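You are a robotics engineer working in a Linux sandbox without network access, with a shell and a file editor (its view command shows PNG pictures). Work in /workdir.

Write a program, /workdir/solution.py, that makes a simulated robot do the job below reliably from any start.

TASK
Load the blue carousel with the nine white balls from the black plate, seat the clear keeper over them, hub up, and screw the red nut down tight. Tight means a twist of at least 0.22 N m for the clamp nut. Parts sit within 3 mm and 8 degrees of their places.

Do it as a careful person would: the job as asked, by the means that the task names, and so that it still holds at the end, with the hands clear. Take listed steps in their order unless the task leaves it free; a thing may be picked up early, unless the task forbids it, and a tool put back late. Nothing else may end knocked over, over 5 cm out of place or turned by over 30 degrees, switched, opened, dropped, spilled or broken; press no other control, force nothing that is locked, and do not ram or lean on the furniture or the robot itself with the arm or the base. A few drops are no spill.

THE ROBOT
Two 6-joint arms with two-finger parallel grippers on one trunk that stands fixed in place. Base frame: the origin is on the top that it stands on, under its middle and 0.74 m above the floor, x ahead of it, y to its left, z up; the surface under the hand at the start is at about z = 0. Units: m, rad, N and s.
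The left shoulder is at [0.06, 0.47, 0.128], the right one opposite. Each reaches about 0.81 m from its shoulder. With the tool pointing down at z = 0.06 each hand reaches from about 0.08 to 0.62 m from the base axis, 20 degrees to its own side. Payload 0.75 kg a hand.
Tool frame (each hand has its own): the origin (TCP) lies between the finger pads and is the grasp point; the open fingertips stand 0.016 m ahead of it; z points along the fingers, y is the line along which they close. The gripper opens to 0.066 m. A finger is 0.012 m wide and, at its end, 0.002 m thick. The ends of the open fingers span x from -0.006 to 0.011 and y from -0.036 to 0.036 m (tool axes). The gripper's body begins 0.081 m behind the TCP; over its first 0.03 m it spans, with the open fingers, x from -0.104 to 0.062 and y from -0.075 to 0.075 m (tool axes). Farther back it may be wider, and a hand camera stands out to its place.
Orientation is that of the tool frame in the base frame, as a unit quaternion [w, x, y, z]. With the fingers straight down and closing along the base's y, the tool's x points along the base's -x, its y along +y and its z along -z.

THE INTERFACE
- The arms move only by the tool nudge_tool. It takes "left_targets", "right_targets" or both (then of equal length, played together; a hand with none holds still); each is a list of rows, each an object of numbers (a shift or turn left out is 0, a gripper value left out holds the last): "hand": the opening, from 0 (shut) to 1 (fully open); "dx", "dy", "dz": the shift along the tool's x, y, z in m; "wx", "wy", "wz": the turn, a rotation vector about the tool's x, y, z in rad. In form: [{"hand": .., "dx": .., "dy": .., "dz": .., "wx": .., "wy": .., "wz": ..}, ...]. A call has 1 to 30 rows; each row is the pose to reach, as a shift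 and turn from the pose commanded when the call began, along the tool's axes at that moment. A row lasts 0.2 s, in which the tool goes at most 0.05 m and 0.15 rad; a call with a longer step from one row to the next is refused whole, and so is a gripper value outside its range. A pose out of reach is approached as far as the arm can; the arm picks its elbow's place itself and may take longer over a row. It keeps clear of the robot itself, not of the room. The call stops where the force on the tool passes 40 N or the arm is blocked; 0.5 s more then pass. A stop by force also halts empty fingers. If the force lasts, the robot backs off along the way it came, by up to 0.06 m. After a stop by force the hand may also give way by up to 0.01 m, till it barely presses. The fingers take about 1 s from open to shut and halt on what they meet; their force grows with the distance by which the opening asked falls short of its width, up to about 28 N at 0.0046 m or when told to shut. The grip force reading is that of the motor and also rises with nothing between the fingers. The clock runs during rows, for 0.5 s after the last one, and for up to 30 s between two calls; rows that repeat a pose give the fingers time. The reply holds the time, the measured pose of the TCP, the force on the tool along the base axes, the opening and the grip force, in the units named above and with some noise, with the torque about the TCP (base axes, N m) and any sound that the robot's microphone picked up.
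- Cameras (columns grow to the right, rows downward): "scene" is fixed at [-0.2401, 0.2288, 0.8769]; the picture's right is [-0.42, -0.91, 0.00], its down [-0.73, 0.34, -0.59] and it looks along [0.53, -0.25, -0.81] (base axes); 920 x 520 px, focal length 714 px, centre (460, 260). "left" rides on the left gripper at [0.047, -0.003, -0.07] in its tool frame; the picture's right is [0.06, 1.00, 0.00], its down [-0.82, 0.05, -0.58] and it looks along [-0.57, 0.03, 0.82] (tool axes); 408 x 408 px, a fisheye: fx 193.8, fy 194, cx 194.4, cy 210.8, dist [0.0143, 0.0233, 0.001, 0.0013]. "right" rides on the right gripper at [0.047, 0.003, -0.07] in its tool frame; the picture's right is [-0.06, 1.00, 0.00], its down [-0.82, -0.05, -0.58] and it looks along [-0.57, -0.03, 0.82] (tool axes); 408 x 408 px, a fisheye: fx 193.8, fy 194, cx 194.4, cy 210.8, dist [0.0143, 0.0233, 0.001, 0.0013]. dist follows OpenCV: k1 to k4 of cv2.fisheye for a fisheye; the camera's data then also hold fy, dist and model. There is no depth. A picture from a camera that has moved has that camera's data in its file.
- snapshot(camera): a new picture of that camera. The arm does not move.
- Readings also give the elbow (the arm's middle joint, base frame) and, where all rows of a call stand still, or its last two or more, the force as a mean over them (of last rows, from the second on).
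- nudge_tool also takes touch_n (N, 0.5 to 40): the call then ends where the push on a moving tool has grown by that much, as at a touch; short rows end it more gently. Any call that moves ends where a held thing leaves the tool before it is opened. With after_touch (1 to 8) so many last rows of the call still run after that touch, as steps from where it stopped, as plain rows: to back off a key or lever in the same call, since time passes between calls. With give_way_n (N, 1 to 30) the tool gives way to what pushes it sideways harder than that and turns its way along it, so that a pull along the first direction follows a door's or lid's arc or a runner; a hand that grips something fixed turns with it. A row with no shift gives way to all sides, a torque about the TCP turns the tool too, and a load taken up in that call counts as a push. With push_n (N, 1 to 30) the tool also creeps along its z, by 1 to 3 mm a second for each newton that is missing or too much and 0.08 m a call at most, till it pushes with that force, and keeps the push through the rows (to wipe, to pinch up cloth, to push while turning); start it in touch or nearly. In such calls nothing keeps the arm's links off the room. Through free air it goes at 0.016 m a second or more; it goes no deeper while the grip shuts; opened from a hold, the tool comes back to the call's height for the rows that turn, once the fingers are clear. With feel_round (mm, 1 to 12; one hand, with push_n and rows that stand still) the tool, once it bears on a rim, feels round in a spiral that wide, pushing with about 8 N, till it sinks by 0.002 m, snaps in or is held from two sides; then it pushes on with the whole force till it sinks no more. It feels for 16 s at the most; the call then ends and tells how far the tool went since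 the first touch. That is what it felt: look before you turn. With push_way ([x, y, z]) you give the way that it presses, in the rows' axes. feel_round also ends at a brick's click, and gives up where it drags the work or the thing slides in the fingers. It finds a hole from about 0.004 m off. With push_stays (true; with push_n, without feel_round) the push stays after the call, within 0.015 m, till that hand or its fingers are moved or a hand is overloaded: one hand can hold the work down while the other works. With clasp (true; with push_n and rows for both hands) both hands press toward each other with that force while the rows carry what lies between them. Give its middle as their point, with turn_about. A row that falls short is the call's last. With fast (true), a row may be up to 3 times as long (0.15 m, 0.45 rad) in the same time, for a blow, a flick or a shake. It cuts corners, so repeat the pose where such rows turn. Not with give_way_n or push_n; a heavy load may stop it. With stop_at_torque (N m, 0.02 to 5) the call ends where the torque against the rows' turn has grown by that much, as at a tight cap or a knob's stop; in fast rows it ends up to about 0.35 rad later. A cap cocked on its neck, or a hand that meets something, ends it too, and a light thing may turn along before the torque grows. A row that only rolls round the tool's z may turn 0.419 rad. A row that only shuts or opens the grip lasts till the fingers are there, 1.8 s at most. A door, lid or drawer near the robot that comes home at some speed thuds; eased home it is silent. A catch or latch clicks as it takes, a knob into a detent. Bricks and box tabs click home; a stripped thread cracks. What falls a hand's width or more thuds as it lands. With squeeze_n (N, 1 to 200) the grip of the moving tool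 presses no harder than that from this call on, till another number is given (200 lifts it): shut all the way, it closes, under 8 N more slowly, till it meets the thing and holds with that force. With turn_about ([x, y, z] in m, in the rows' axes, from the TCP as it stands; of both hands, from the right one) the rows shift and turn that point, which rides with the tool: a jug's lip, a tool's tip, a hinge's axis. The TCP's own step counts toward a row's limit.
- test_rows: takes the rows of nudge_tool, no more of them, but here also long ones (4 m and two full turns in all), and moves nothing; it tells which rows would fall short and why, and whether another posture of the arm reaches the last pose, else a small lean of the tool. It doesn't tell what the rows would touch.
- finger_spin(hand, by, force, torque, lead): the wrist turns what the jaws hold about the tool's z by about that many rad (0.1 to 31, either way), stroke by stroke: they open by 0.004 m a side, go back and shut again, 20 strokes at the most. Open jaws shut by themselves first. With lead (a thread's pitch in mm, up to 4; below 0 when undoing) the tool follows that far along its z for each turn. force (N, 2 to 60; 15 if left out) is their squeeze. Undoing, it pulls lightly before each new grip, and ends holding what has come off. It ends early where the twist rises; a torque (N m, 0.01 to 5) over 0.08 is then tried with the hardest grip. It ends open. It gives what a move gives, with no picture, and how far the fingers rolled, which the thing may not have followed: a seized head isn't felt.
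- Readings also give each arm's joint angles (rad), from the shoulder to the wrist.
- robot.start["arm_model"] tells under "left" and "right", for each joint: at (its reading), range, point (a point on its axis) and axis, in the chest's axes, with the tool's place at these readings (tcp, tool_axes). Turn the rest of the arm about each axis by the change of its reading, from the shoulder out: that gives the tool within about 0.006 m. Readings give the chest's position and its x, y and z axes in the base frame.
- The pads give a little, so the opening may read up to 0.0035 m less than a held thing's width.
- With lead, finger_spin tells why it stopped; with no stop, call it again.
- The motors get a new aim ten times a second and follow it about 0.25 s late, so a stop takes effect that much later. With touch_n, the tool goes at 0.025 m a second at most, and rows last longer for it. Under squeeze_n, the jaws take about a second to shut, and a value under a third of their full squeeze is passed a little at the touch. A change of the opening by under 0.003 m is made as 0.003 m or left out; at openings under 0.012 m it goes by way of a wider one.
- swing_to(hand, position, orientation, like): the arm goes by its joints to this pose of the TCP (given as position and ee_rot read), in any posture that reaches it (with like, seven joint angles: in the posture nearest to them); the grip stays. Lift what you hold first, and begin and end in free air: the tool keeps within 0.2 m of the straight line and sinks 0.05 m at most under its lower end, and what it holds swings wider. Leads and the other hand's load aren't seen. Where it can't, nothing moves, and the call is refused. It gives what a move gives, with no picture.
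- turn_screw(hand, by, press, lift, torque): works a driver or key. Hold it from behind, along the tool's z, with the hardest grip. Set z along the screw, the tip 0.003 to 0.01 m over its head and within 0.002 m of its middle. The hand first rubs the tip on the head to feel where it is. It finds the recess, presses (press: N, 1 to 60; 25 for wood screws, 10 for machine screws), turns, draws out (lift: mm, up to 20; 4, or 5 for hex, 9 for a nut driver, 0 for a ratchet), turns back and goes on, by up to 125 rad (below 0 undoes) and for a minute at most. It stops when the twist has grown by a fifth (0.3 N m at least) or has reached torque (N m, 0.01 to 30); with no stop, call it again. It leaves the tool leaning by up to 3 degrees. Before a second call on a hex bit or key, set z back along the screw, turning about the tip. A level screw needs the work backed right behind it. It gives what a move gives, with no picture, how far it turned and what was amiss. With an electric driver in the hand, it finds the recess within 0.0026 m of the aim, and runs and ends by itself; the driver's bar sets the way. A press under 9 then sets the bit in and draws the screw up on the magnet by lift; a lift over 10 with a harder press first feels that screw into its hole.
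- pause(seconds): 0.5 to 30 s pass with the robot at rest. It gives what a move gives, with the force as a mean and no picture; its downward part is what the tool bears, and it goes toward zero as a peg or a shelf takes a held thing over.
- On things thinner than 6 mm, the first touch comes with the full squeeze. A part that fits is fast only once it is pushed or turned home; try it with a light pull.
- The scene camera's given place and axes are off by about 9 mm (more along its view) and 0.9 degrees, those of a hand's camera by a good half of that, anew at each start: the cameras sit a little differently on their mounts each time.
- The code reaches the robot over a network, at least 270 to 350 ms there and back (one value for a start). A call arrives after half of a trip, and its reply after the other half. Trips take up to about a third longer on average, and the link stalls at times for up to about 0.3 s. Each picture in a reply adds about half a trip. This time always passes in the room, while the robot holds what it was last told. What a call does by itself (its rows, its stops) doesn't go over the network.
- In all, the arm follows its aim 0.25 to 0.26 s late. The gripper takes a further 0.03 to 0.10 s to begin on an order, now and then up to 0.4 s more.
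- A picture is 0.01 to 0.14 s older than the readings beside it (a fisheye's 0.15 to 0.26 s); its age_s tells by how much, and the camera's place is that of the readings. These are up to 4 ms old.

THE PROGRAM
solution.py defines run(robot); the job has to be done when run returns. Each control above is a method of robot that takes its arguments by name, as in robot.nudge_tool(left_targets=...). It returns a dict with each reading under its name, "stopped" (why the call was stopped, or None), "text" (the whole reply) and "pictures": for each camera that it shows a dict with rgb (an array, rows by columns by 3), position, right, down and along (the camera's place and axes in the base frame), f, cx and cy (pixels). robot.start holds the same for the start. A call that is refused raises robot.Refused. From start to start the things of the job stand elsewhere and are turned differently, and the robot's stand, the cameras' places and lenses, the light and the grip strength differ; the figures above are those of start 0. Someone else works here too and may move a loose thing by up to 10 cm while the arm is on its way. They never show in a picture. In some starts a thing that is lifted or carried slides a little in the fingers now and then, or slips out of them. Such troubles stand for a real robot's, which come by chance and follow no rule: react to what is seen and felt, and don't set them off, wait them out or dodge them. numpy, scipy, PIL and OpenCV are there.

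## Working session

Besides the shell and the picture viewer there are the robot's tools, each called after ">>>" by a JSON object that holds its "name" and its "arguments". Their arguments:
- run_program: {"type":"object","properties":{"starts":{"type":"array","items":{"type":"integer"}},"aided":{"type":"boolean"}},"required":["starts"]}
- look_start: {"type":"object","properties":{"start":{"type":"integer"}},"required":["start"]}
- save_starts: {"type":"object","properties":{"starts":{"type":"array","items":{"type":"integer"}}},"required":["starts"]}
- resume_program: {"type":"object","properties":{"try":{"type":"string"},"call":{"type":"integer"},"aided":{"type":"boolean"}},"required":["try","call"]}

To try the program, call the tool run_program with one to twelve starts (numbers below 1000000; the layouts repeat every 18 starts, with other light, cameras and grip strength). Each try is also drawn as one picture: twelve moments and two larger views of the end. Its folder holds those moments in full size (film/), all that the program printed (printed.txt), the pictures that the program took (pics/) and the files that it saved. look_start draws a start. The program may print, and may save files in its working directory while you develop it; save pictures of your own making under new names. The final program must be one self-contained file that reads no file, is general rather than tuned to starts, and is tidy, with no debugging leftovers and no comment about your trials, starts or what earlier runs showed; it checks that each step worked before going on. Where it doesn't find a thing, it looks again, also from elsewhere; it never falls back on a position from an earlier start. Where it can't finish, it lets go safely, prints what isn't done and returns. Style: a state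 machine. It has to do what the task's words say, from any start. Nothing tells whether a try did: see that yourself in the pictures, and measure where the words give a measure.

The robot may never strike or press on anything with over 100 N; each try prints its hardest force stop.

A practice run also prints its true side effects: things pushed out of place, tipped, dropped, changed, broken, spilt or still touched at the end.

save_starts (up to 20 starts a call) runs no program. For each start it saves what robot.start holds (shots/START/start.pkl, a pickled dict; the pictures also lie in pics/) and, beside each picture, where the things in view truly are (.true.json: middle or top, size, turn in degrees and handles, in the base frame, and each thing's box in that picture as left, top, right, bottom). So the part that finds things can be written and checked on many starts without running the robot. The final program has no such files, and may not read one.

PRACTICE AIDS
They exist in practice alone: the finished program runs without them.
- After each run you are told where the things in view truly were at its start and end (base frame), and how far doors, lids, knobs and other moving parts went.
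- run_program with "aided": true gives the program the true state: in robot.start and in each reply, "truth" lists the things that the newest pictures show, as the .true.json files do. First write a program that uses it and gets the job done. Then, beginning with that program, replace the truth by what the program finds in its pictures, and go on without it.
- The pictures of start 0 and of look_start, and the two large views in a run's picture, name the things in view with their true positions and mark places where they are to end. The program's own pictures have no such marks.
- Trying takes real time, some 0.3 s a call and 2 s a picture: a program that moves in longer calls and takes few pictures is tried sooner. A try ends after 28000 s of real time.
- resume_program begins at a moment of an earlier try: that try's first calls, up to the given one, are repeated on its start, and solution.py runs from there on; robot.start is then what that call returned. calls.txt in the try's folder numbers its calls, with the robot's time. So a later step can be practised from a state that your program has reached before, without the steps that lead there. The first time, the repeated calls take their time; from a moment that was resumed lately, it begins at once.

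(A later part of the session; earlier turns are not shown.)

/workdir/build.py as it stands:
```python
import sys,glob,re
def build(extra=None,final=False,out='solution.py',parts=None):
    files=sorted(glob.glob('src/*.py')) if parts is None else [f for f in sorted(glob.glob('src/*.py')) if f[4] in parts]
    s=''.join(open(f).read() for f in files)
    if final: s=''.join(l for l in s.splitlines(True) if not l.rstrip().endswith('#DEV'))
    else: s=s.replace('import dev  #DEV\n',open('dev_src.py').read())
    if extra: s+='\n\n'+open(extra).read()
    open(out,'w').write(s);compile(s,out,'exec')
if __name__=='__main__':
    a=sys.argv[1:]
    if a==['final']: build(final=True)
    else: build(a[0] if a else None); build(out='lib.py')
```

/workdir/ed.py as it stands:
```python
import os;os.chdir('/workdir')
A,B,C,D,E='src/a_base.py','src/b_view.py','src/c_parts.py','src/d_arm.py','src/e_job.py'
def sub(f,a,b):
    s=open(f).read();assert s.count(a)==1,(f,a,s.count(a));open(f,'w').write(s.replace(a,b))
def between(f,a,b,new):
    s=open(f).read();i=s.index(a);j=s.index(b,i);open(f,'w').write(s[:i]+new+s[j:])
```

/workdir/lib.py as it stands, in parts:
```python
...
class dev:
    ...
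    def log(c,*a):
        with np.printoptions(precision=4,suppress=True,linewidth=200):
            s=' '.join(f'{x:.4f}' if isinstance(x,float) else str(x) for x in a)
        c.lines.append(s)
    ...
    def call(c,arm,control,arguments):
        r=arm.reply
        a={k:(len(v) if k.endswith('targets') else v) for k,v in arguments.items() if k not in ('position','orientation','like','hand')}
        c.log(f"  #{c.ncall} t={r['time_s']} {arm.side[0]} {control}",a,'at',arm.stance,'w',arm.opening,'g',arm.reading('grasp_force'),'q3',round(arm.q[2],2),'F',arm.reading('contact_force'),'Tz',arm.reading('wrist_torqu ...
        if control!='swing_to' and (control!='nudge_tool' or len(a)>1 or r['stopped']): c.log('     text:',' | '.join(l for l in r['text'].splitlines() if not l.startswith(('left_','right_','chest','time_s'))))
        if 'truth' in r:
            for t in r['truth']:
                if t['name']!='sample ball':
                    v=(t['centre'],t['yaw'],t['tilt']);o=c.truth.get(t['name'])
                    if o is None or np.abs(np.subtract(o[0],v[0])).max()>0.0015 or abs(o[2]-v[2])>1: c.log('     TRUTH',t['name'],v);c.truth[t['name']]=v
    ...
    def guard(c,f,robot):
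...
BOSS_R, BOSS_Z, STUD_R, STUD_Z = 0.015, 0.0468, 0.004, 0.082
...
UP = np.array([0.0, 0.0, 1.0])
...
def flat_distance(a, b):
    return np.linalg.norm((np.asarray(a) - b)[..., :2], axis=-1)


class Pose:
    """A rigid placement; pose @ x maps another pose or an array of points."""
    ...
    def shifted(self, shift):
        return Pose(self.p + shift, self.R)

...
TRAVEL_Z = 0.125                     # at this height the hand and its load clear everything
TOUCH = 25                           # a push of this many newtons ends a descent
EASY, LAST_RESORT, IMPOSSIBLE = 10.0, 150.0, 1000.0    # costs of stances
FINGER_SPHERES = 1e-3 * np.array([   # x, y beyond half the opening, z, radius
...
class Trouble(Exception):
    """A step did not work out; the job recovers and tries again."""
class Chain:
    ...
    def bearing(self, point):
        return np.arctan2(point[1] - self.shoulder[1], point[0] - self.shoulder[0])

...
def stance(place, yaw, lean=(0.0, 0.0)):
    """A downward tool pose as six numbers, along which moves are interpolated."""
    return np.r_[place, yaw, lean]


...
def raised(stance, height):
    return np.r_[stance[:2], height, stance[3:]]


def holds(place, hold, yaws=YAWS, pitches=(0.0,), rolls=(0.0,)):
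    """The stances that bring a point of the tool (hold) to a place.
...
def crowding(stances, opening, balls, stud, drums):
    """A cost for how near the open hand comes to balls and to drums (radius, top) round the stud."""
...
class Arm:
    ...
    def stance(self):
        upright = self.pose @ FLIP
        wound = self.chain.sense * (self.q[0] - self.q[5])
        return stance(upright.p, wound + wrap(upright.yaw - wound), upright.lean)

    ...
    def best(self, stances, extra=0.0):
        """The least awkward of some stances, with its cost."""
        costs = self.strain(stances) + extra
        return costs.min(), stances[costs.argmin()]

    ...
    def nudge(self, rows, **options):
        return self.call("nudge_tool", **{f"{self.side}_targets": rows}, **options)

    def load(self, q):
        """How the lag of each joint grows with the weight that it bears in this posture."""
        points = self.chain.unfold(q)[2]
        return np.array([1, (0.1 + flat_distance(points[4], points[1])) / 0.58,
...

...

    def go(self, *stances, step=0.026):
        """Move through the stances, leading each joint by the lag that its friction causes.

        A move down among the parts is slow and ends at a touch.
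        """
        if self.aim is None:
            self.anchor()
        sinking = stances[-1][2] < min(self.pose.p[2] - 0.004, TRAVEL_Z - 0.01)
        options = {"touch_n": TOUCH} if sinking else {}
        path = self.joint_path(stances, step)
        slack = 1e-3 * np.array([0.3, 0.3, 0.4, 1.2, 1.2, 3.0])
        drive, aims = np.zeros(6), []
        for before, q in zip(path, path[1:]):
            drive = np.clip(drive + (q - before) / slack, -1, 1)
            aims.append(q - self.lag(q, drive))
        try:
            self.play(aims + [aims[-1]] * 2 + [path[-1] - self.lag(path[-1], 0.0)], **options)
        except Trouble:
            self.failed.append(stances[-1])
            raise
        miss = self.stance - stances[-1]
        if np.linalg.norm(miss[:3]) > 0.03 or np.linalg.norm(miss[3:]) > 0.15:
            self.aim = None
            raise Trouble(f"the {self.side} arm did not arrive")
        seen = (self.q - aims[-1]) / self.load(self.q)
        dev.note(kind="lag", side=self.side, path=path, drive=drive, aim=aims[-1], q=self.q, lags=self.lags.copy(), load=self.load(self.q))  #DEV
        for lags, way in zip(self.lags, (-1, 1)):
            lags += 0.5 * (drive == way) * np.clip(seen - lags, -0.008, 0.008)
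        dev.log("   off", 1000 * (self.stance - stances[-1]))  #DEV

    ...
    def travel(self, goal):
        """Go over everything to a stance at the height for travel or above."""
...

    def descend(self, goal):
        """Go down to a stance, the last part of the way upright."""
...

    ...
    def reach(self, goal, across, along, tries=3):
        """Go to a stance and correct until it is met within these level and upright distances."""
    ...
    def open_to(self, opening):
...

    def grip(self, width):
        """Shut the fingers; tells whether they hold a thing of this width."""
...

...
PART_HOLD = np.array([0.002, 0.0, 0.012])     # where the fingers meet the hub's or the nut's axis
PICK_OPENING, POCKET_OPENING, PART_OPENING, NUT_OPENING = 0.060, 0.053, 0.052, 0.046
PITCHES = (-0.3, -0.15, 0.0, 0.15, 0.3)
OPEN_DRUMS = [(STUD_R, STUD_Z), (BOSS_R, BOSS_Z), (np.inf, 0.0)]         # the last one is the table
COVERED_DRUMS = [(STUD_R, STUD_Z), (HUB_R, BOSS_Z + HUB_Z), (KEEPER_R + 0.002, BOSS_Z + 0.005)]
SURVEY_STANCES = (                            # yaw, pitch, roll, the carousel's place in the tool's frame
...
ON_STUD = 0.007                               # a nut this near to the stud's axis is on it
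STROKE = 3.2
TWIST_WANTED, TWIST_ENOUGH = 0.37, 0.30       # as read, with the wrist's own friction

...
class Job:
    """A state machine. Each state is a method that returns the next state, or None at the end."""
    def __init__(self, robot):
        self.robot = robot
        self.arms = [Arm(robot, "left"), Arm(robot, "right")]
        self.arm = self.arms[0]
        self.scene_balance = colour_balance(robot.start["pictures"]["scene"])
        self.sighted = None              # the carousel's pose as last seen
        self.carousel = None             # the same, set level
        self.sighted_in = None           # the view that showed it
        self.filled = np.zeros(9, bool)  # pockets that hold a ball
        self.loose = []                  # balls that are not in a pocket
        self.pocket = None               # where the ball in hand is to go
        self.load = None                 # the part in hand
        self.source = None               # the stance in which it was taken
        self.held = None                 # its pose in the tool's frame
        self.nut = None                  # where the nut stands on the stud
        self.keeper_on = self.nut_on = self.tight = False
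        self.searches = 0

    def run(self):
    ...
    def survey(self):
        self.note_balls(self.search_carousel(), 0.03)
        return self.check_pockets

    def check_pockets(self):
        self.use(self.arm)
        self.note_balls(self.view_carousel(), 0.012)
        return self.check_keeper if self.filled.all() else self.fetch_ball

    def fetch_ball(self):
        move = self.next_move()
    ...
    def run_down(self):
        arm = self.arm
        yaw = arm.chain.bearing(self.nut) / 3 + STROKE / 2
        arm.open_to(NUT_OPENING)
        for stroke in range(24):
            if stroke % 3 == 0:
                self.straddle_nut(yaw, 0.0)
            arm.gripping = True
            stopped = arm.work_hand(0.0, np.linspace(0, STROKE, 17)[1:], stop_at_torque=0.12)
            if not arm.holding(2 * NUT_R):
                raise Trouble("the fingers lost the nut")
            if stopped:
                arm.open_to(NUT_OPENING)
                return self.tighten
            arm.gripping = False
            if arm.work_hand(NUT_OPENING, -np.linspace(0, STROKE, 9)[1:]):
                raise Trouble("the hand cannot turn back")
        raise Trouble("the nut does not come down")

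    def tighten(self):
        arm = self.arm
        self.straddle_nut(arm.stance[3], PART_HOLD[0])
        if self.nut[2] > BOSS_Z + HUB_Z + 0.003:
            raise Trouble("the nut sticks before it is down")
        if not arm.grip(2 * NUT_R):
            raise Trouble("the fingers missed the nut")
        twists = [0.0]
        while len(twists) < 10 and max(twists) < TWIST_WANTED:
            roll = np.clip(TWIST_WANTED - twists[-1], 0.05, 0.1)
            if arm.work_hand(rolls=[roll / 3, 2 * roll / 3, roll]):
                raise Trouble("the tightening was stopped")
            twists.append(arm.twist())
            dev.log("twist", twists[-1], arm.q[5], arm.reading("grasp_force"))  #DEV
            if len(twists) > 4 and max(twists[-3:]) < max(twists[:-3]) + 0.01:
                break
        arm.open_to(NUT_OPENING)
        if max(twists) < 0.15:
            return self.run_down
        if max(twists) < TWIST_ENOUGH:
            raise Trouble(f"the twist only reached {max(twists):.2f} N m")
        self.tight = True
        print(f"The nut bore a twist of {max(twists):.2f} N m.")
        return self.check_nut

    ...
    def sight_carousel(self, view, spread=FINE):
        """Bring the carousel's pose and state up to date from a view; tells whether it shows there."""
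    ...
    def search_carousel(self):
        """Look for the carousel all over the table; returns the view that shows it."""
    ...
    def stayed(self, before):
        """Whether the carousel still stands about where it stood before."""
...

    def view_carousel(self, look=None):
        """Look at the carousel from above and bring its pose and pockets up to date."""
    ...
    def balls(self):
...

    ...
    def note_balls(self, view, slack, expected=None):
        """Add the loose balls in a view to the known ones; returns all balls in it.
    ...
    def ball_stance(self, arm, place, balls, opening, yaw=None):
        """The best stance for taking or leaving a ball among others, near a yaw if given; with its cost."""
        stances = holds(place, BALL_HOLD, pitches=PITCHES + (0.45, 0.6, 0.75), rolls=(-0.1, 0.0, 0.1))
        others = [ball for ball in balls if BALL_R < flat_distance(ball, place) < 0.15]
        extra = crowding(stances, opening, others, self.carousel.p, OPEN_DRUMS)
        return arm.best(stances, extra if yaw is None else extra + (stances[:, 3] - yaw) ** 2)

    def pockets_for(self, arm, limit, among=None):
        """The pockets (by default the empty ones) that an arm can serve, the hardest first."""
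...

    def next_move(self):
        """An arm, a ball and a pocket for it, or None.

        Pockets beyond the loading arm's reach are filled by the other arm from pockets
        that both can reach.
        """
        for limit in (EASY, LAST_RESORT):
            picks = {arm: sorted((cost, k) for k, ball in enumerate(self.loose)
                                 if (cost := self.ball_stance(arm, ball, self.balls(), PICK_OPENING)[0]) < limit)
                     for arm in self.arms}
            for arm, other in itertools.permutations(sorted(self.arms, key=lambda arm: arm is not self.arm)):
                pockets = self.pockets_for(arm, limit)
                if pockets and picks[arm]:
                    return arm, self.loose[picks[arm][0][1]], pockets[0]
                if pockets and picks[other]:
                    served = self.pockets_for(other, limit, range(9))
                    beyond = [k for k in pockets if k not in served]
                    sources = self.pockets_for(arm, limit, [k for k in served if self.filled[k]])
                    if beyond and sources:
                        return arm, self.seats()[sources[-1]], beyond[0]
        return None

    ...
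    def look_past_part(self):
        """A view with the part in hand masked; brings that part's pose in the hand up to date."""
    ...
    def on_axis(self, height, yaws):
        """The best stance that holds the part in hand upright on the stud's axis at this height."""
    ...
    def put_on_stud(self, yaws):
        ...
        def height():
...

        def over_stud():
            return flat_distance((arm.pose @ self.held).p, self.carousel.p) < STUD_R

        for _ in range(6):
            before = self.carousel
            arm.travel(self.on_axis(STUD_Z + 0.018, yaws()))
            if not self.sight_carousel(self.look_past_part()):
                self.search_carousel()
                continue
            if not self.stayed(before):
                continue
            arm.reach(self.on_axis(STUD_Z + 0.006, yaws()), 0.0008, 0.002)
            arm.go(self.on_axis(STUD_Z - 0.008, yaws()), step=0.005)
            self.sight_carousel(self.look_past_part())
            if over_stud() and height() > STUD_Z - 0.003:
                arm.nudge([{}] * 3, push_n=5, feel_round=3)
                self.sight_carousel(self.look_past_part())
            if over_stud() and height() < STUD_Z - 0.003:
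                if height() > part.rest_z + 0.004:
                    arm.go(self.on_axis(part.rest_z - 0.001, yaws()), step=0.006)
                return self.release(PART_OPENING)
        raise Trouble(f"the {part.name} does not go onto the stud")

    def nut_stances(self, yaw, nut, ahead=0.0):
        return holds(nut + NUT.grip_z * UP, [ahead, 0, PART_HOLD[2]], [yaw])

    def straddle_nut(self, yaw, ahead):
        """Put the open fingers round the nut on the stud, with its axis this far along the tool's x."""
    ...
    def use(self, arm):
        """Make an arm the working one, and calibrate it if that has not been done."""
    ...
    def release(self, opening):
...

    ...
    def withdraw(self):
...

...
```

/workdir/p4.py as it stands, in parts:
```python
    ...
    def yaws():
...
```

>>> {"name": "run_program", "arguments": {"starts": [104,109], "aided": true}}

```text
start 104: the program ran to its end; ended at 445 s after 175 calls; force stops 0; side effects: none; picture: runs/014_start104/film.png
truly, at the start (base frame, m): scan carousel middle [0.176, 0.005, 0.041], turned -89.0 degrees; sample ball middle [0.204, 0.304, 0.031], turned -94.0 degrees; sample ball middle [0.2, 0.234, 0.031], turned -94.0 degrees; sample ball middle [0.195, 0.165, 0.031], turned -94.0 degrees; sample ball middle [0.274, 0.3, 0.031], turned -94.0 degrees; sample ball middle [0.269, 0.23, 0.031], turned -94.0 degrees; sample ball middle [0.265, 0.16, 0.031], turned -94.0 degrees; sample ball middle [0.344, 0.295, 0.031], turned -94.0 degrees; sample ball middle [0.339, 0.226, 0.031], turned -94.0 degrees; sample ball middle [0.335, 0.156, 0.031], turned -94.0 degrees; ball keeper middle [0.067, -0.256, 0.009], turned -102.0 degrees; clamp nut middle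 [0.315, -0.15, 0.009], turned -171.0 degrees; pocket plate middle [0.269, 0.23, 0.008], turned -94.0 degrees
truly, at the end (base frame, m): scan carousel middle [0.176, 0.005, 0.041], turned -89.0 degrees; sample ball middle [0.204, 0.304, 0.031], turned -94.0 degrees; sample ball middle [0.2, 0.234, 0.031], turned -94.0 degrees; sample ball middle [0.195, 0.165, 0.031], turned -94.0 degrees; sample ball middle [0.274, 0.3, 0.031], turned -94.0 degrees; sample ball middle [0.269, 0.23, 0.031], turned -94.0 degrees; sample ball middle [0.265, 0.16, 0.031], turned -94.0 degrees; sample ball middle [0.344, 0.295, 0.031], turned -94.0 degrees; sample ball middle [0.339, 0.226, 0.031], turned -94.0 degrees; sample ball middle [0.335, 0.156, 0.031], turned -94.0 degrees; ball keeper middle [0.067, -0.256, 0.009], turned -102.0 degrees; clamp nut middle [0.315, -0.15, 0.009], turned -171.0 degrees; pocket plate middle [0.269, 0.23, 0.008], turned -94.0 degrees; battery pack middle [0.208, -0.844, 0.014], turned -4.0 degrees
A [[0.7, 1.6, 0.5, 0.5, 0.5, 0.5, 0.6, 0.7, 0.2, 0.6], [0.4, 1.0, 0.6, 0.2, 1.4, 0.2, 0.4, 0.3, 0.6, 0.8]]
B [[0.9, 1.0, 1.2, 0.2, 0.6, 0.8, 0.8, 1.4, 1.5, 0.4], [1.0, 1.3, 0.9, 1.0, 0.6, 0.6, 0.4, 1.5, 0.2, 0.3]]
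C [[0.3, 1.8, 0.8, 0.4, 0.9, 0.6, 0.3, 1.1, 0.1, 0.8], [0.4, 0.5, 0.9, 0.2, 1.0, 1.1, 1.0, 1.5, 1.2, 0.6]]

start 109: the program ran to its end; ended at 427 s after 174 calls; force stops 0; side effects: none; picture: runs/014_start109/film.png
truly, at the start (base frame, m): scan carousel middle [0.27, -0.01, 0.041], turned -92.0 degrees; sample ball middle [0.115, 0.294, 0.031], turned -82.0 degrees; sample ball middle [0.125, 0.225, 0.031], turned -82.0 degrees; sample ball middle [0.135, 0.156, 0.031], turned -82.0 degrees; sample ball middle [0.185, 0.304, 0.031], turned -82.0 degrees; sample ball middle [0.195, 0.235, 0.031], turned -82.0 degrees; sample ball middle [0.205, 0.166, 0.031], turned -82.0 degrees; sample ball middle [0.254, 0.314, 0.031], turned -82.0 degrees; sample ball middle [0.264, 0.245, 0.031], turned -82.0 degrees; sample ball middle [0.274, 0.176, 0.031], turned -82.0 degrees; ball keeper middle [0.237, -0.272, 0.009], turned -85.0 degrees; clamp nut middle [0.456, -0.115, 0.009], turned 165.0 degrees; pocket plate middle [0.195, 0.235, 0.008], turned -82.0 degrees
truly, at the end (base frame, m): scan carousel middle [0.27, -0.01, 0.041], turned -92.0 degrees; sample ball middle [0.115, 0.294, 0.031], turned -82.0 degrees; sample ball middle [0.125, 0.225, 0.031], turned -82.0 degrees; sample ball middle [0.135, 0.156, 0.031], turned -82.0 degrees; sample ball middle [0.185, 0.304, 0.031], turned -82.0 degrees; sample ball middle [0.195, 0.235, 0.031], turned -82.0 degrees; sample ball middle [0.205, 0.166, 0.031], turned -82.0 degrees; sample ball middle [0.254, 0.314, 0.031], turned -82.0 degrees; sample ball middle [0.264, 0.245, 0.031], turned -82.0 degrees; sample ball middle [0.274, 0.176, 0.031], turned -82.0 degrees; ball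 keeper middle [0.237, -0.272, 0.009], turned -85.0 degrees; clamp nut middle [0.456, -0.115, 0.009], turned 165.0 degrees; pocket plate middle [0.195, 0.235, 0.008], turned -82.0 degrees; battery pack middle [0.308, -0.844, 0.014], turned -4.0 degrees
A [[0.6, 0.7, 0.4, 0.4, 0.6, 0.5, 0.8, 1.2, 0.5, 0.7], [0.6, 0.1, 1.2, 0.8, 0.8, 0.7, 0.6, 0.8, 0.3, 0.7]]
B [[0.5, 1.0, 0.8, 0.6, 0.2, 0.9, 1.4, 1.2, 0.9, 0.7], [0.2, 1.1, 0.3, 0.7, 0.3, 0.3, 0.8, 1.2, 0.2, 0.7]]
C [[0.1, 0.6, 0.3, 0.9, 0.1, 0.3, 1.2, 1.3, 0.2, 1.2], [0.6, 0.8, 0.3, 0.4, 0.5, 0.7, 0.8, 0.6, 1.0, 0.6]]
```

```bash
cd /workdir && cat > t6.py <<'E'
import re,glob,numpy as np
np.set_printoptions(precision=1,suppress=True,linewidth=200)
R={'ball keeper':[],'clamp nut':[]}
for f in sorted(glob.glob('runs/008*/log.txt')+glob.glob('runs/010*/log.txt')+glob.glob('runs/013*/log.txt')):
    L=open(f).read().split('\n');car=None
    for i,l in enumerate(L):
        m=re.match(r'\s+TRUTH (.*?) \(\[(.*?)\]',l)
        if l.startswith('  #'): side=l.split()[2]
        if not m: continue
        p=np.array(m[2].split(','),float)
        if m[1]=='scan carousel': car=p
        elif m[1] in R and 0.095<p[2]<0.101 and np.hypot(*(p-car)[:2])<0.006:
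            o=next((x for x in L[i+1:i+4] if x.startswith('   off')),None)
            if not o: continue
            off=np.array(re.findall(r'-?\d+\.\d*(?:e-?\d+)?',o),float)[:2]
            if np.abs(off).max()>3: continue
            r=car[:2]-[0.06,-0.47 if side=='r' else 0.47];r/=np.linalg.norm(r);b=1000*(p-car)[:2]-off
            R[m[1]].append((b@r,r[0]*b[1]-r[1]*b[0]))
for k,v in R.items():
    v=np.array(v);print(k,len(v),'mean',v.mean(0),'sd',v.std(0));print(v.T)
E
python3 t6.py
```

```text
ball keeper 10 mean [ 0.9 -0. ] sd [0.9 0.6]
[[ 0.8  0.8  0.7  1.1 -1.5  1.1  1.6  1.8  1.2  1.6]
 [-1.  -0.8 -0.7  0.6 -0.4  0.3  0.2  0.9  0.5 -0.1]]
clamp nut 45 mean [-0.5 -0.2] sd [1.2 0.9]
[[ 0.3 -0.1  0.7 -0.2  0.1 -0.4 -1.7 -1.4  0.8  0.  -1.5  0.4 -1.3 -2.3 -1.4 -0.8 -1.2 -0.3  1.2 -2.7  2.1 -0.4 -1.4 -1.8 -0.7  1.1 -0.3 -3.2  0.6 -0.4  0.1  0.1  0.   0.4 -1.8 -0.8 -0.5 -3.2 -2.
  -0.4 -0.2  0.7  0.8  0.5  0.6]
 [ 0.9 -0.  -0.1  0.1  0.1 -1.2 -1.  -1.1 -1.4 -1.2 -0.7  0.1 -1.  -0.4  0.1 -1.9 -1.4 -0.   0.3 -0.5 -0.1 -0.2 -0.4 -1.2 -1.  -0.9  1.7  0.6 -0.4  1.1  0.7  0.8  1.4  1.   0.4 -1.1 -1.4 -1.1 -0.4
   1.3  1.2 -0.5  0.  -0.7 -0.9]]
```

```bash
cd /workdir && python3 - <<'E'
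from ed import *
sub(D,'def go(self, *stances, step=0.026):','def go(self, *stances, step=0.026, may_stop=False):')
sub(D,'''        A move down among the parts is slow and ends at a touch.
''','''        A move down among the parts is slow and ends at a touch, which is a trouble unless it may stop.
''')
sub(D,'''        except Trouble:
            self.failed.append''','''        except Trouble:
            if may_stop:
                return
            self.failed.append''')
between(E,'''        def over_stud():''','''    def nut_stances''','''        def over_stud():
            return flat_distance((arm.pose @ self.held).p, self.carousel.p) < STUD_R

        for _ in range(6):
            before = self.carousel
            arm.travel(self.on_axis(STUD_Z + 0.018, yaws()))
            if not self.sight_carousel(self.look_past_part()):
                self.search_carousel()
                continue
            if not self.stayed(before):
                continue
            arm.reach(self.on_axis(STUD_Z + 0.006, yaws()), 0.0008, 0.002)
            arm.go(self.on_axis(ENGAGED_Z - 0.003, yaws()), step=0.005, may_stop=True)
            self.sight_carousel(self.look_past_part())
            if over_stud() and height() > ENGAGED_Z:
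                arm.nudge([{}] * 3, push_n=5, feel_round=3)
                self.sight_carousel(self.look_past_part())
            if over_stud() and height() < ENGAGED_Z:
                if height() > part.rest_z + 0.004:
                    arm.go(self.on_axis(part.rest_z - 0.001, yaws()), step=0.006, may_stop=True)
                return self.release(PART_OPENING)
        raise Trouble(f"the {part.name} does not go onto the stud")

''')
sub(E,'STROKE = 3.2\n','''ENGAGED_Z = STUD_Z - 0.006                    # a part that has sunk this low has the stud in its bore
STROKE, MOST_STROKES = 3.2, 40
''')
sub(E,'''        self.searches = 0
''','''        self.searches = self.strokes = 0
''')
sub(E,'''        for stroke in range(24):
            if stroke % 3 == 0:
''','''        for stroke in range(MOST_STROKES - self.strokes):
            self.strokes += 1
            if stroke % 3 == 0:
''')
sub(E,'''        raise Trouble("the nut does not come down")
''','''        print("run_down: the nut turns without getting tight")
        return None
''')
sub(E,'self.straddle_nut(arm.stance[3], PART_HOLD[0])','self.straddle_nut(max(arm.stance[3], arm.chain.bearing(self.nut) - 1.7), PART_HOLD[0])')
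sub(E,'while len(twists) < 10 and','while len(twists) <= 12 and')
sub(E,'''            if len(twists) > 4 and max(twists[-3:]) < max(twists[:-3]) + 0.01:
                break
''','''            stalled = len(twists) > 4 and max(twists[-3:]) < max(twists[:-3]) + 0.01
            if stalled and not TWIST_FREE < max(twists) < TWIST_ENOUGH:
                break
''')
sub(E,'if max(twists) < 0.15:','if max(twists) <= TWIST_FREE:')
sub(E,'TWIST_WANTED, TWIST_ENOUGH = 0.37, 0.30       # as read','TWIST_FREE, TWIST_ENOUGH, TWIST_WANTED = 0.15, 0.30, 0.37   # as read')
E
python3 build.py; awk '/STATE seat_keeper/{f=1} /STATE check_nut/{n++} f&&n<1' runs/013_start114/log.txt | grep -E "^held|TRUTH|STATE|feel|#1[23]" | grep -v text: | sed -E "s/\{'right_targets': //; s/ nudge_tool//; s/ w 0.* q3/ q3/"| cut -c1-140 | head -24
```

```text
STATE seat_keeper right [1 1 1 1 1 1 1 1 1]
  #123 t=345.0 r 24} at [ 0.3117  0.0687  0.1194  0.9932  0.2439 -0.1671] q3 0.9100 F [-1.4 -5.7 -2.9] Tz 0.0100  
     TRUTH ball keeper ([0.308, 0.072, 0.104], -47.0, 1)
held [ 6.4194  0.7267 22.7697] [0.0015 0.304 ] at [ -3.9029 -11.4546  96.0696] [-0.0101 -0.0013]
  #125 t=348.6 r 6, 'touch_n': 25} at [ 0.3151  0.0809  0.1048  0.9926  0.2401 -0.1603] q3 0.8200 F [-0.1  0.9 -2.8] Tz 0.0200  
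     TRUTH ball keeper ([0.312, 0.084, 0.089], -47.0, 1)
  #126 t=350.5 r 5} at [ 0.3156  0.0799  0.1061  0.9928  0.2412 -0.1664] q3 0.8300 F [-4.6 -9.7 -5.8] Tz 0.0400  
  #127 t=352.3 r 5} at [ 0.3158  0.0826  0.1132  0.9932  0.2556 -0.1678] q3 0.8100 F [ 5.2 10.8  2.3] Tz 0.0000  
     TRUTH ball keeper ([0.312, 0.086, 0.097], -47.0, 0)
  #128 t=354.9 r 8, 'touch_n': 25} at [ 0.316   0.0809  0.1052  0.9883  0.2576 -0.1763] q3 0.8700 F [-2.1 -5.   0.2] Tz 0.0000  
     TRUTH ball keeper ([0.313, 0.084, 0.089], -47.0, 0)
held [ 6.54    0.7989 22.6188] [0.0031 0.3028] at [ 0.8086  0.641  81.3493] [ 0.0064 -0.0076]
  #130 t=363.1 r 3, 'push_n': 5, 'feel_round': 3} at [ 0.3155  0.0808  0.0867  0.9961  0.2492 -0.1708] q3 0.9000 F [ -6.9 -14.6  -7.3] Tz 0.
     TRUTH ball keeper ([0.312, 0.083, 0.071], -47.0, 6)
held [ 7.7593  0.6668 21.8343] [-0.0004  0.3973] at [-0.4743 -0.2867 63.3107] [-0.0844  0.0448]
  #132 t=365.9 r swing_to {} at [ 0.3155  0.0808  0.0869  0.9961  0.2492 -0.1708] q3 0.9000 F [-10.3 -18.8  -7.4] Tz -0.0100  
  #133 t=367.5 r 7, 'touch_n': 25} at [ 0.3153  0.0805  0.0835  0.9967  0.2663 -0.1842] q3 0.9500 F [ -7.3 -16.   -4.4] Tz 0.0200 STOP stopp
     TRUTH ball keeper ([0.312, 0.083, 0.068], -47.0, 4)
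  #134 t=368.6 r swing_to {} at [ 0.3153  0.0805  0.0836  0.9967  0.2663 -0.1842] q3 0.9500 F [-1.1 -2.8 -1.9] Tz 0.0200  
  #135 t=374.1 r 23} at [ 0.183  -0.2404  0.1262  0.0962  0.0342 -0.3008] q3 2.3100 F [0.9 1.8 1. ] Tz -0.0300  
     TRUTH ball keeper ([0.18, -0.237, 0.112], -99.0, 5)
  #136 t=379.9 r 14, 'touch_n': 25} at [ 0.1847 -0.2392  0.0261  0.1034  0.0338 -0.3035] q3 2.4900 F [-0.2  1.2  2.1] Tz -0.0700  
     TRUTH ball keeper ([0.183, -0.236, 0.011], -99.0, 1)
  #137 t=381.1 r 1} at [ 0.1843 -0.2391  0.0259  0.1014  0.0354 -0.3014] q3 2.4900 F [-1.3 -2.3  2.8] Tz -0.0500  
```

```bash
cd /workdir && python3 - <<'E'
from ed import *
sub(E,'''        self.sighted_in = None           # the view that showed it
''','''        self.sighted_in = None           # the view that showed it
        self.first_place = None          # where it stood at the start
''')
sub(E,'''        self.note_balls(self.search_carousel(), 0.03)
''','''        self.note_balls(self.search_carousel(), 0.03)
        self.first_place = self.carousel.p
''')
sub(E,'''        return self.check_keeper if self.filled.all() else self.fetch_ball

''','''        if flat_distance(self.carousel.p, self.first_place) > 0.04 and not self.within_reach():
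            return self.slide_carousel
        return self.check_keeper if self.filled.all() else self.fetch_ball

    def slide_carousel(self):
        """Someone has pushed the carousel out of easy reach: draw it back by its boss."""
        before, shift = self.carousel, 0.7 * (self.first_place - self.carousel.p) * [1, 1, 0]
        stances = holds(before.p + (BOSS_Z - 0.012) * UP, PART_HOLD, pitches=LONG_PITCHES)
        crowded = crowding(stances, PART_OPENING, self.balls(), before.p, OPEN_DRUMS[:1])
        arm = min(self.arms, key=lambda arm: arm.best(stances, crowded)[0] + EASY * (arm is not self.arm))
        if arm is not self.arm:
            self.use(arm)
            return self.check_pockets
        goal = arm.best(stances, crowded)[1]
        arm.open_to(PART_OPENING)
        arm.travel(goal)
        arm.descend(goal)
        if not arm.grip(2 * BOSS_R):
            raise Trouble("the fingers missed the carousel's boss")
        arm.go(goal + np.r_[shift, 0, 0, 0], step=0.006)
        arm.open_to(PART_OPENING)
        self.carousel = before.shifted(shift)
        self.view_carousel()
        if flat_distance(self.carousel.p, before.p) < 0.015:
            raise Trouble("the carousel does not slide")
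        return self.check_pockets

''')
sub(E,'''    def next_move(self):''','''    def within_reach(self):
        """Whether every pocket can be served, both hands get to the stud, and one of them upright."""
        served = {k for arm in self.arms for k in self.pockets_for(arm, AWKWARD, range(9))}
        top = self.carousel.p + STUD_Z * UP
        leaning = max(arm.best(holds(top, PART_HOLD, pitches=PITCHES))[0] for arm in self.arms)
        upright = min(arm.best(holds(top, PART_HOLD))[0] for arm in self.arms)
        return len(served) == 9 and max(leaning, upright) < AWKWARD

    def next_move(self):''')
sub(E,'''PITCHES = (-0.3, -0.15, 0.0, 0.15, 0.3)
''','''PITCHES = (-0.3, -0.15, 0.0, 0.15, 0.3)
LONG_PITCHES = PITCHES + (0.45, 0.6, 0.75)
''')
sub(E,'pitches=PITCHES + (0.45, 0.6, 0.75), rolls','pitches=LONG_PITCHES, rolls')
sub(D,'EASY, LAST_RESORT, IMPOSSIBLE = 10.0, 150.0, 1000.0    # costs','EASY, AWKWARD, LAST_RESORT, IMPOSSIBLE = 10.0, 60.0, 150.0, 1000.0   # costs')
E
python3 build.py; cat > t7.py <<'E'
from lib import *; import pickle,types
j=Job(types.SimpleNamespace(start=pickle.load(open('shots/0/start.pkl','rb'))))
print('     ',*[f'{y:5.2f}' for y in np.arange(.12,-.17,-.04)])
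for x in np.arange(.13,.43,.04):
    o=[]
    for y in np.arange(.12,-.17,-.04):
        j.carousel=Pose.upright([x,y,0],0.1);o.append('  ok ' if j.within_reach() else '  -- ')
    print(f'{x:5.2f}',*o)
E
python3 t7.py
cat > p6.py <<'E'
def probe(robot):
    job=Job(robot);job.survey();job.check_pockets();home=job.first_place
    far=job.carousel.p[0]>0.3
    job.first_place=job.carousel.p+np.array([0.095,0.0,0] if far else [0.0,-0.085,0])/0.7
    state=job.slide_carousel
    while flat_distance(job.carousel.p,home)<0.04: job.slide_carousel();job.check_pockets()
    print('shifted to',job.carousel.p.round(3))
    job.first_place=home
    if far:
        job.survey=lambda: job.check_pockets
        job.run()
    else: job.withdraw()
def run(robot):
    dev.guard(lambda: probe(robot), robot)
E
python3 build.py p6.py
```

```text
       0.12  0.08  0.04 -0.00 -0.04 -0.08 -0.12 -0.16
 0.13   ok    ok    ok    ok    ok    ok    ok    -- 
 0.17   ok    ok    ok    ok    ok    ok    ok    -- 
 0.21   ok    ok    ok    ok    ok    ok    ok    -- 
 0.25   --    ok    ok    ok    ok    ok    --    -- 
 0.29   --    ok    ok    ok    ok    ok    --    -- 
 0.33   --    --    ok    ok    ok    --    --    -- 
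 0.37   --    --    ok    --    ok    --    --    -- 
 0.41   --    --    --    --    --    --    --    -- 
```

>>> {"name": "run_program", "arguments": {"starts": [101,102], "aided": true}}

```text
start 101: the program ran to its end; ended at 763 s after 285 calls; force stops 0; side effects: none; picture: runs/015_start101/film.png
truly, at the start (base frame, m): scan carousel middle [0.321, 0.006, 0.041], turned -89.0 degrees; sample ball middle [0.187, 0.359, 0.031], turned -108.0 degrees; sample ball middle [0.165, 0.292, 0.031], turned -108.0 degrees; sample ball middle [0.144, 0.226, 0.031], turned -108.0 degrees; sample ball middle [0.254, 0.337, 0.031], turned -108.0 degrees; sample ball middle [0.232, 0.27, 0.031], turned -108.0 degrees; sample ball middle [0.21, 0.204, 0.031], turned -108.0 degrees; sample ball middle [0.32, 0.315, 0.031], turned -108.0 degrees; sample ball middle [0.298, 0.248, 0.031], turned -108.0 degrees; sample ball middle [0.276, 0.182, 0.031], turned -108.0 degrees; ball keeper middle [0.288, -0.295, 0.009], turned -52.0 degrees; clamp nut middle [0.47, -0.087, 0.009], turned 160.0 degrees; pocket plate middle [0.232, 0.27, 0.008], turned -108.0 degrees; battery pack middle [0.308, -0.844, 0.014], turned -4.0 degrees; turntable platter middle [0.222, -0.828, 0.005], turned -90.0 degrees
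truly, at the end (base frame, m): scan carousel middle [0.354, -0.001, 0.041], turned -91.0 degrees; sample ball middle [0.283, -0.012, 0.031], turned -157.0 degrees; sample ball middle [0.331, 0.067, 0.031], turned -47.0 degrees; sample ball middle [0.418, 0.033, 0.031], turned -131.0 degrees; sample ball middle [0.399, -0.058, 0.031], turned -160.0 degrees; sample ball middle [0.293, 0.036, 0.031], turned -126.0 degrees; sample ball middle [0.425, -0.016, 0.031], turned 15.0 degrees; sample ball middle [0.381, 0.066, 0.031], turned -87.0 degrees; sample ball middle [0.352, -0.073, 0.031], turned 143.0 degrees; sample ball middle [0.307, -0.055, 0.031], turned -154.0 degrees; ball keeper middle [0.355, -0.001, 0.056], turned -51.0 degrees; clamp nut middle [0.354, -0.001, 0.073], turned 19.0 degrees; pocket plate middle [0.232, 0.27, 0.008], turned -108.0 degrees; battery pack middle [0.308, -0.844, 0.014], turned -4.0 degrees; turntable platter middle [0.222, -0.828, 0.005], turned -90.0 degrees
shifted to [ 0.405  0.004 -0.   ]
seat_keeper: the right arm was stopped: stopped in row 3 (right hand): the force on the tool changed by as much as was asked; the commanded pose now lies on the row's line, as far along as the tool got
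The nut bore a twist of 0.38 N m.
Done.

start 102: the program ran to its end; ended at 69 s after 26 calls; force stops 0; side effects: none; picture: runs/015_start102/film.png
truly, at the start (base frame, m): scan carousel middle [0.191, -0.006, 0.041], turned -90.0 degrees; sample ball middle [0.238, 0.288, 0.031], turned -63.0 degrees; sample ball middle [0.269, 0.225, 0.031], turned -63.0 degrees; sample ball middle [0.301, 0.163, 0.031], turned -63.0 degrees; sample ball middle [0.3, 0.319, 0.031], turned -63.0 degrees; sample ball middle [0.332, 0.257, 0.031], turned -63.0 degrees; sample ball middle [0.364, 0.194, 0.031], turned -63.0 degrees; sample ball middle [0.363, 0.351, 0.031], turned -63.0 degrees; sample ball middle [0.394, 0.289, 0.031], turned -63.0 degrees; sample ball middle [0.426, 0.226, 0.031], turned -63.0 degrees; ball keeper middle [0.2, -0.296, 0.009], turned -72.0 degrees; clamp nut middle [0.394, -0.106, 0.009], turned 170.0 degrees; pocket plate middle [0.332, 0.257, 0.008], turned -63.0 degrees
truly, at the end (base frame, m): scan carousel middle [0.198, -0.076, 0.041], turned -91.0 degrees; sample ball middle [0.238, 0.288, 0.031], turned -63.0 degrees; sample ball middle [0.269, 0.225, 0.031], turned -63.0 degrees; sample ball middle [0.301, 0.163, 0.031], turned -63.0 degrees; sample ball middle [0.3, 0.319, 0.031], turned -63.0 degrees; sample ball middle [0.332, 0.257, 0.031], turned -63.0 degrees; sample ball middle [0.364, 0.194, 0.031], turned -63.0 degrees; sample ball middle [0.363, 0.351, 0.031], turned -63.0 degrees; sample ball middle [0.394, 0.289, 0.031], turned -63.0 degrees; sample ball middle [0.426, 0.226, 0.031], turned -63.0 degrees; ball keeper middle [0.2, -0.296, 0.009], turned -72.0 degrees; clamp nut middle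 [0.394, -0.106, 0.009], turned 170.0 degrees; pocket plate middle [0.332, 0.257, 0.008], turned -63.0 degrees; battery pack middle [0.258, -0.844, 0.014], turned -4.0 degrees
shifted to [ 0.212 -0.072 -0.   ]
```

```bash
cd /workdir && grep -B16 "^TROUBLE" runs/015_start101/log.txt | grep -E "^held|TRUTH|STATE|feel|  #|off" | grep -v text: | sed -E "s/\{'right_targets': //; s/ nudge_tool//; s/ w 0.* q3/ q3/"| cut -c1-140; grep -A12 -m2 "STATE slide" runs/015_start101/log.txt | grep -E "TRUTH|  #|off" | sed -E "s/\{'[a-z]*_targets': //; s/ nudge_tool//" | cut -c1-150
```

```text
  #165 t=467.1 r 9, 'touch_n': 25} at [ 0.2915 -0.2979  0.0218  0.5989  0.0888 -0.1218] q3 2.3900 F [-2.7 -1.7 -0.7] Tz 0.0100  
   off [-0.5359  0.9235 -0.0336 -1.1303  4.1373  1.997 ]
  #166 t=468.6 r 1} at [ 0.2911 -0.2984  0.0218  0.6006  0.0873 -0.118 ] q3 2.3900 F [-2.5 -2.6  0. ] Tz 0.0500  
STATE seat_keeper right [1 1 1 1 1 1 1 1 1]
  #167 t=474.0 r 23} at [ 0.3564  0.0049  0.1203  1.3573  0.1322 -0.0216] q3 0.9000 F [-5.5 -8.1 -4.4] Tz -0.0300  
     TRUTH ball keeper ([0.352, 0.008, 0.105], -5.0, 1)
   off [ -1.0647  -0.5367  -4.7342   2.442  -10.0292   4.9669]
held [ 2.9079 -0.5039 22.7902] [-0.0054  0.1463] at [-2.467  -1.3321 97.4999] [-0.0115  0.0049]
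  #169 t=476.2 r 5, 'touch_n': 25} at [ 0.3565  0.0005  0.1084  1.3169  0.123  -0.0253] q3 0.9600 F [-10.1 -14.4  -4.1] Tz -0.0600 STOP stop
     TRUTH ball keeper ([0.352, 0.004, 0.093], -7.0, 2)
  #25 t=57.4 l 6} at [ 0.4053  0.0051  0.1286 -0.8994 -0.2372 -0.1908] w 0.0515 g 0.0 q3 1.0200 F [ 2.7 -3.7  1.2] Tz -0.0500  
   off [ 1.0855  0.441   3.568   0.6184 -2.1759 -4.3217]
  #26 t=62.9 l 12, 'touch_n': 25} at [ 0.4042  0.0055  0.0464 -0.8997 -0.2324 -0.1877] w 0.0515 g 0.1 q3 1.1900 F [-3.5  4.1 -1.7] Tz -0.0200  
   off [-0.0518  0.8686  0.0083  0.2967  2.6131 -1.2638]
  #27 t=64.3 l 1} at [ 0.4023  0.0043  0.0465 -0.9024 -0.2336 -0.1849] w 0.0297 g 21.8 q3 1.1900 F [-3.2  3.   0.4] Tz -0.0100  
  #28 t=68.0 l 14} at [ 0.3679  0.0186  0.0465 -0.8616 -0.2335 -0.2043] w 0.0297 g 22.3 q3 1.4000 F [ 8.5 -3.   0.5] Tz -0.0700  
     TRUTH scan carousel ([0.369, 0.015, 0.041], -86.0, 0)
   off [ 21.2642  10.6731   0.1289  38.4089   1.5362 -17.7891]
  #29 t=69.2 l 1} at [ 0.3586  0.0125  0.0467 -0.8796 -0.2373 -0.197 ] w 0.0521 g 1.2 q3 1.4000 F [ 8.9 -9.   1. ] Tz 0.0200  
  #30 t=72.7 l 13} at [ 0.3384  0.0198  0.1724 -1.0043 -0.2562 -0.1663] w 0.0515 g 0.0 q3 1.2300 F [ 4.  -7.3  1. ] Tz 0.0300  
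   off [-0.1434 -1.0348  0.0599 -4.3151 -3.7692 -4.1798]
  #120 t=343.1 r 1} at [ 0.3606 -0.      0.1714  0.6974  0.1896 -0.2257] w 0.0521 g 0.0 q3 1.0200 F [4.7 7.8 1.9] Tz 0.0300  
  #121 t=345.5 r 8} at [ 0.3731  0.0093  0.1254  0.9993  0.252  -0.1623] w 0.0521 g 0.1 q3 1.0800 F [4.1 5.6 1.4] Tz 0.0200  
   off [ 0.7342 -0.2918  0.3619 -0.7154 -0.4836 -0.1634]
  #122 t=350.7 r 12, 'touch_n': 25} at [ 0.3716  0.0102  0.0471  1.0035  0.2514 -0.1619] w 0.0521 g 0.0 q3 1.2300 F [-0.4 -0.2 -1.6] Tz -0.0400  
   off [-0.8189  0.5554  0.0072  3.519  -1.0515  0.1841]
  #123 t=352.2 r 1} at [ 0.3713  0.0103  0.0472  1.0034  0.2519 -0.1592] w 0.0297 g 22.0 q3 1.2300 F [-0.6  0.1  0.3] Tz -0.0100  
  #124 t=355.0 r 10} at [ 0.3578 -0.0019  0.0473  0.953   0.2518 -0.1835] w 0.0297 g 21.8 q3 1.3600 F [ 7.5  2.9 -0.2] Tz -0.2000  
     TRUTH scan carousel ([0.356, 0.003, 0.041], -89.0, 0)
   off [ 20.6699  -9.4217   0.2034 -47.0142  -0.6216 -21.3841]
  #125 t=356.3 r 1} at [ 0.3479  0.0031  0.0472  0.9871  0.2519 -0.1742] w 0.0521 g 1.5 q3 1.3600 F [ 4.8  3.5 -2.5] Tz 0.0200  
  #126 t=359.8 r 13} at [ 0.3273 -0.0047  0.1743  1.006   0.2537 -0.1629] w 0.0515 g 0.1 q3 1.1800 F [3.4 6.  3. ] Tz 0.0200  
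```

```bash
cd /workdir && python3 - <<'E'
from ed import *
sub(D,'TOUCH = 25 ','TOUCH = 35 ')
sub(D,'10.0, 60.0, 150.0','10.0, 30.0, 150.0')
sub(E,'0.7 * (self.first_place','0.85 * (self.first_place')
sub(E,'''        arm.go(goal + np.r_[shift, 0, 0, 0], step=0.006)
''','''        there = goal + np.r_[shift, 0, 0, 0]
        arm.go(raised(goal, goal[2] + 0.006), raised(there, goal[2] + 0.006), there, step=0.008)
''')
s=open('p6.py').read().replace('/0.7','/0.85').replace("far=job.carousel.p[0]>0.3","far=job.carousel.p[0]>0.3;side=job.carousel.p[0]<0.2").replace("[0.0,-0.085,0])","[-0.05,0,0] if side else [0.06,0.06,0])").replace("if far:","if 1:")
open('p6.py','w').write(s)
E
python3 build.py; python3 t7.py; python3 build.py p6.py
```

```text
       0.12  0.08  0.04 -0.00 -0.04 -0.08 -0.12 -0.16
 0.13   ok    ok    --    ok    --    ok    ok    -- 
 0.17   ok    ok    ok    ok    ok    ok    ok    -- 
 0.21   --    ok    ok    ok    ok    ok    --    -- 
 0.25   --    ok    ok    ok    ok    ok    --    -- 
 0.29   --    ok    ok    ok    ok    ok    --    -- 
 0.33   --    --    ok    ok    ok    --    --    -- 
 0.37   --    --    ok    --    ok    --    --    -- 
 0.41   --    --    --    --    --    --    --    -- 
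```

>>> {"name": "run_program", "arguments": {"starts": [119,120], "aided": true}}

```text
start 119: the program ran to its end; ended at 714 s after 259 calls; force stops 0; side effects: none; picture: runs/016_start119/film.png
truly, at the start (base frame, m): scan carousel middle [0.321, 0.006, 0.041], turned -89.0 degrees; sample ball middle [0.187, 0.359, 0.031], turned -108.0 degrees; sample ball middle [0.165, 0.292, 0.031], turned -108.0 degrees; sample ball middle [0.144, 0.226, 0.031], turned -108.0 degrees; sample ball middle [0.254, 0.337, 0.031], turned -108.0 degrees; sample ball middle [0.232, 0.27, 0.031], turned -108.0 degrees; sample ball middle [0.21, 0.204, 0.031], turned -108.0 degrees; sample ball middle [0.32, 0.315, 0.031], turned -108.0 degrees; sample ball middle [0.298, 0.248, 0.031], turned -108.0 degrees; sample ball middle [0.276, 0.182, 0.031], turned -108.0 degrees; ball keeper middle [0.288, -0.295, 0.009], turned -52.0 degrees; clamp nut middle [0.47, -0.087, 0.009], turned 160.0 degrees; pocket plate middle [0.232, 0.27, 0.008], turned -108.0 degrees; battery pack middle [0.308, -0.844, 0.014], turned -4.0 degrees; turntable platter middle [0.222, -0.828, 0.005], turned -90.0 degrees
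truly, at the end (base frame, m): scan carousel middle [0.357, 0.004, 0.041], turned -86.0 degrees; sample ball middle [0.287, -0.014, 0.031], turned -158.0 degrees; sample ball middle [0.327, 0.07, 0.031], turned -40.0 degrees; sample ball middle [0.362, -0.068, 0.031], turned 173.0 degrees; sample ball middle [0.429, -0.003, 0.031], turned -6.0 degrees; sample ball middle [0.407, -0.048, 0.031], turned -131.0 degrees; sample ball middle [0.416, 0.045, 0.031], turned -131.0 degrees; sample ball middle [0.292, 0.035, 0.031], turned -140.0 degrees; sample ball middle [0.377, 0.073, 0.031], turned -118.0 degrees; sample ball middle [0.315, -0.054, 0.031], turned -149.0 degrees; ball keeper middle [0.356, 0.004, 0.056], turned -46.0 degrees; clamp nut middle [0.357, 0.004, 0.073], turned 101.0 degrees; pocket plate middle [0.232, 0.27, 0.008], turned -108.0 degrees; battery pack middle [0.308, -0.844, 0.014], turned -4.0 degrees; turntable platter middle [0.222, -0.828, 0.005], turned -90.0 degrees
shifted to [ 0.398 -0.004 -0.001]
The nut bore a twist of 0.35 N m.
Done.

start 120: the program ran to its end; ended at 77 s after 31 calls; force stops 0; side effects: none; picture: runs/016_start120/film.png
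truly, at the start (base frame, m): scan carousel middle [0.191, -0.006, 0.041], turned -90.0 degrees; sample ball middle [0.238, 0.288, 0.031], turned -63.0 degrees; sample ball middle [0.269, 0.225, 0.031], turned -63.0 degrees; sample ball middle [0.301, 0.163, 0.031], turned -63.0 degrees; sample ball middle [0.3, 0.319, 0.031], turned -63.0 degrees; sample ball middle [0.332, 0.257, 0.031], turned -63.0 degrees; sample ball middle [0.364, 0.194, 0.031], turned -63.0 degrees; sample ball middle [0.363, 0.351, 0.031], turned -63.0 degrees; sample ball middle [0.394, 0.289, 0.031], turned -63.0 degrees; sample ball middle [0.426, 0.226, 0.031], turned -63.0 degrees; ball keeper middle [0.2, -0.296, 0.009], turned -72.0 degrees; clamp nut middle [0.394, -0.106, 0.009], turned 170.0 degrees; pocket plate middle [0.332, 0.257, 0.008], turned -63.0 degrees
truly, at the end (base frame, m): scan carousel middle [0.148, -0.001, 0.041], turned -88.0 degrees; sample ball middle [0.238, 0.288, 0.031], turned -63.0 degrees; sample ball middle [0.269, 0.225, 0.031], turned -63.0 degrees; sample ball middle [0.301, 0.163, 0.031], turned -63.0 degrees; sample ball middle [0.3, 0.319, 0.031], turned -63.0 degrees; sample ball middle [0.332, 0.257, 0.031], turned -63.0 degrees; sample ball middle [0.364, 0.194, 0.031], turned -63.0 degrees; sample ball middle [0.363, 0.351, 0.031], turned -63.0 degrees; sample ball middle [0.394, 0.289, 0.031], turned -63.0 degrees; sample ball middle [0.426, 0.226, 0.031], turned -63.0 degrees; ball keeper middle [0.2, -0.296, 0.009], turned -72.0 degrees; clamp nut middle [0.394, -0.106, 0.009], turned 170.0 degrees; pocket plate middle [0.332, 0.257, 0.008], turned -63.0 degrees; battery pack middle [0.258, -0.844, 0.014], turned -4.0 degrees
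Traceback (most recent call last):
  File "solution.py", line 58, in guard
    try: f()
         ~^^
  File "solution.py", line 1686, in <lambda>
    dev.guard(lambda: probe(robot), robot)
                      ~~~~~^^^^^^^
  File "solution.py", line 1678, in probe
    while flat_distance(job.carousel.p,home)<0.04: job.slide_carousel();job.check_pockets()
                                                   ~~~~~~~~~~~~~~~~~~^^
  File "solution.py", line 1139, in slide_carousel
    raise Trouble("the carousel does not slide")
<run_path>.Trouble: the carousel does not slide
```

```bash
cd /workdir && grep -A10 "STATE slide" runs/016_start119/log.txt | grep -E "TRUTH|  #|off" | sed -E "s/\{'[a-z]*_targets': //; s/ nudge_tool//" | cut -c1-140 | tail -9; python3 build.py
```

```text
  #25 t=56.5 l 6} at [ 0.3995 -0.0025  0.1274 -0.8979 -0.2347 -0.1907] w 0.0516 g 0.1 q3 1.0100 F [ 2.  -2.1  0.8] Tz -0.0300  
   off [ 1.9633 -0.3814  2.3727  2.0982  0.2609 -4.234 ]
  #26 t=61.7 l 12, 'touch_n': 35} at [ 0.3969 -0.0026  0.0482 -0.9007 -0.2355 -0.1893] w 0.0516 g 0.1 q3 1.1900 F [-4.8  5.  -2.6] Tz 0.0400
   off [-0.6886 -0.4408  1.8645 -0.6843 -0.5434 -2.7903]
  #27 t=63.1 l 1} at [ 0.3961 -0.0035  0.0483 -0.9034 -0.2412 -0.1862] w 0.0296 g 24.4 q3 1.1900 F [0.1 0.  0.9] Tz 0.0000  
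  #28 t=67.2 l 16} at [ 0.3549  0.0048  0.0488 -0.8648 -0.2299 -0.205 ] w 0.0296 g 24.2 q3 1.3700 F [ 6.1 -2.6  1.2] Tz 0.1800  
     TRUTH scan carousel ([0.357, 0.005, 0.041], -86.0, 0)
   off [ 18.3323   9.3541   2.4593  35.1569   5.0896 -18.5514]
  #29 t=68.6 l 1} at [ 0.3456 -0.0012  0.0487 -0.8848 -0.2347 -0.1992] w 0.0520 g 1.0 q3 1.3700 F [ 6.2 -7.4  1.7] Tz 0.0200  
```

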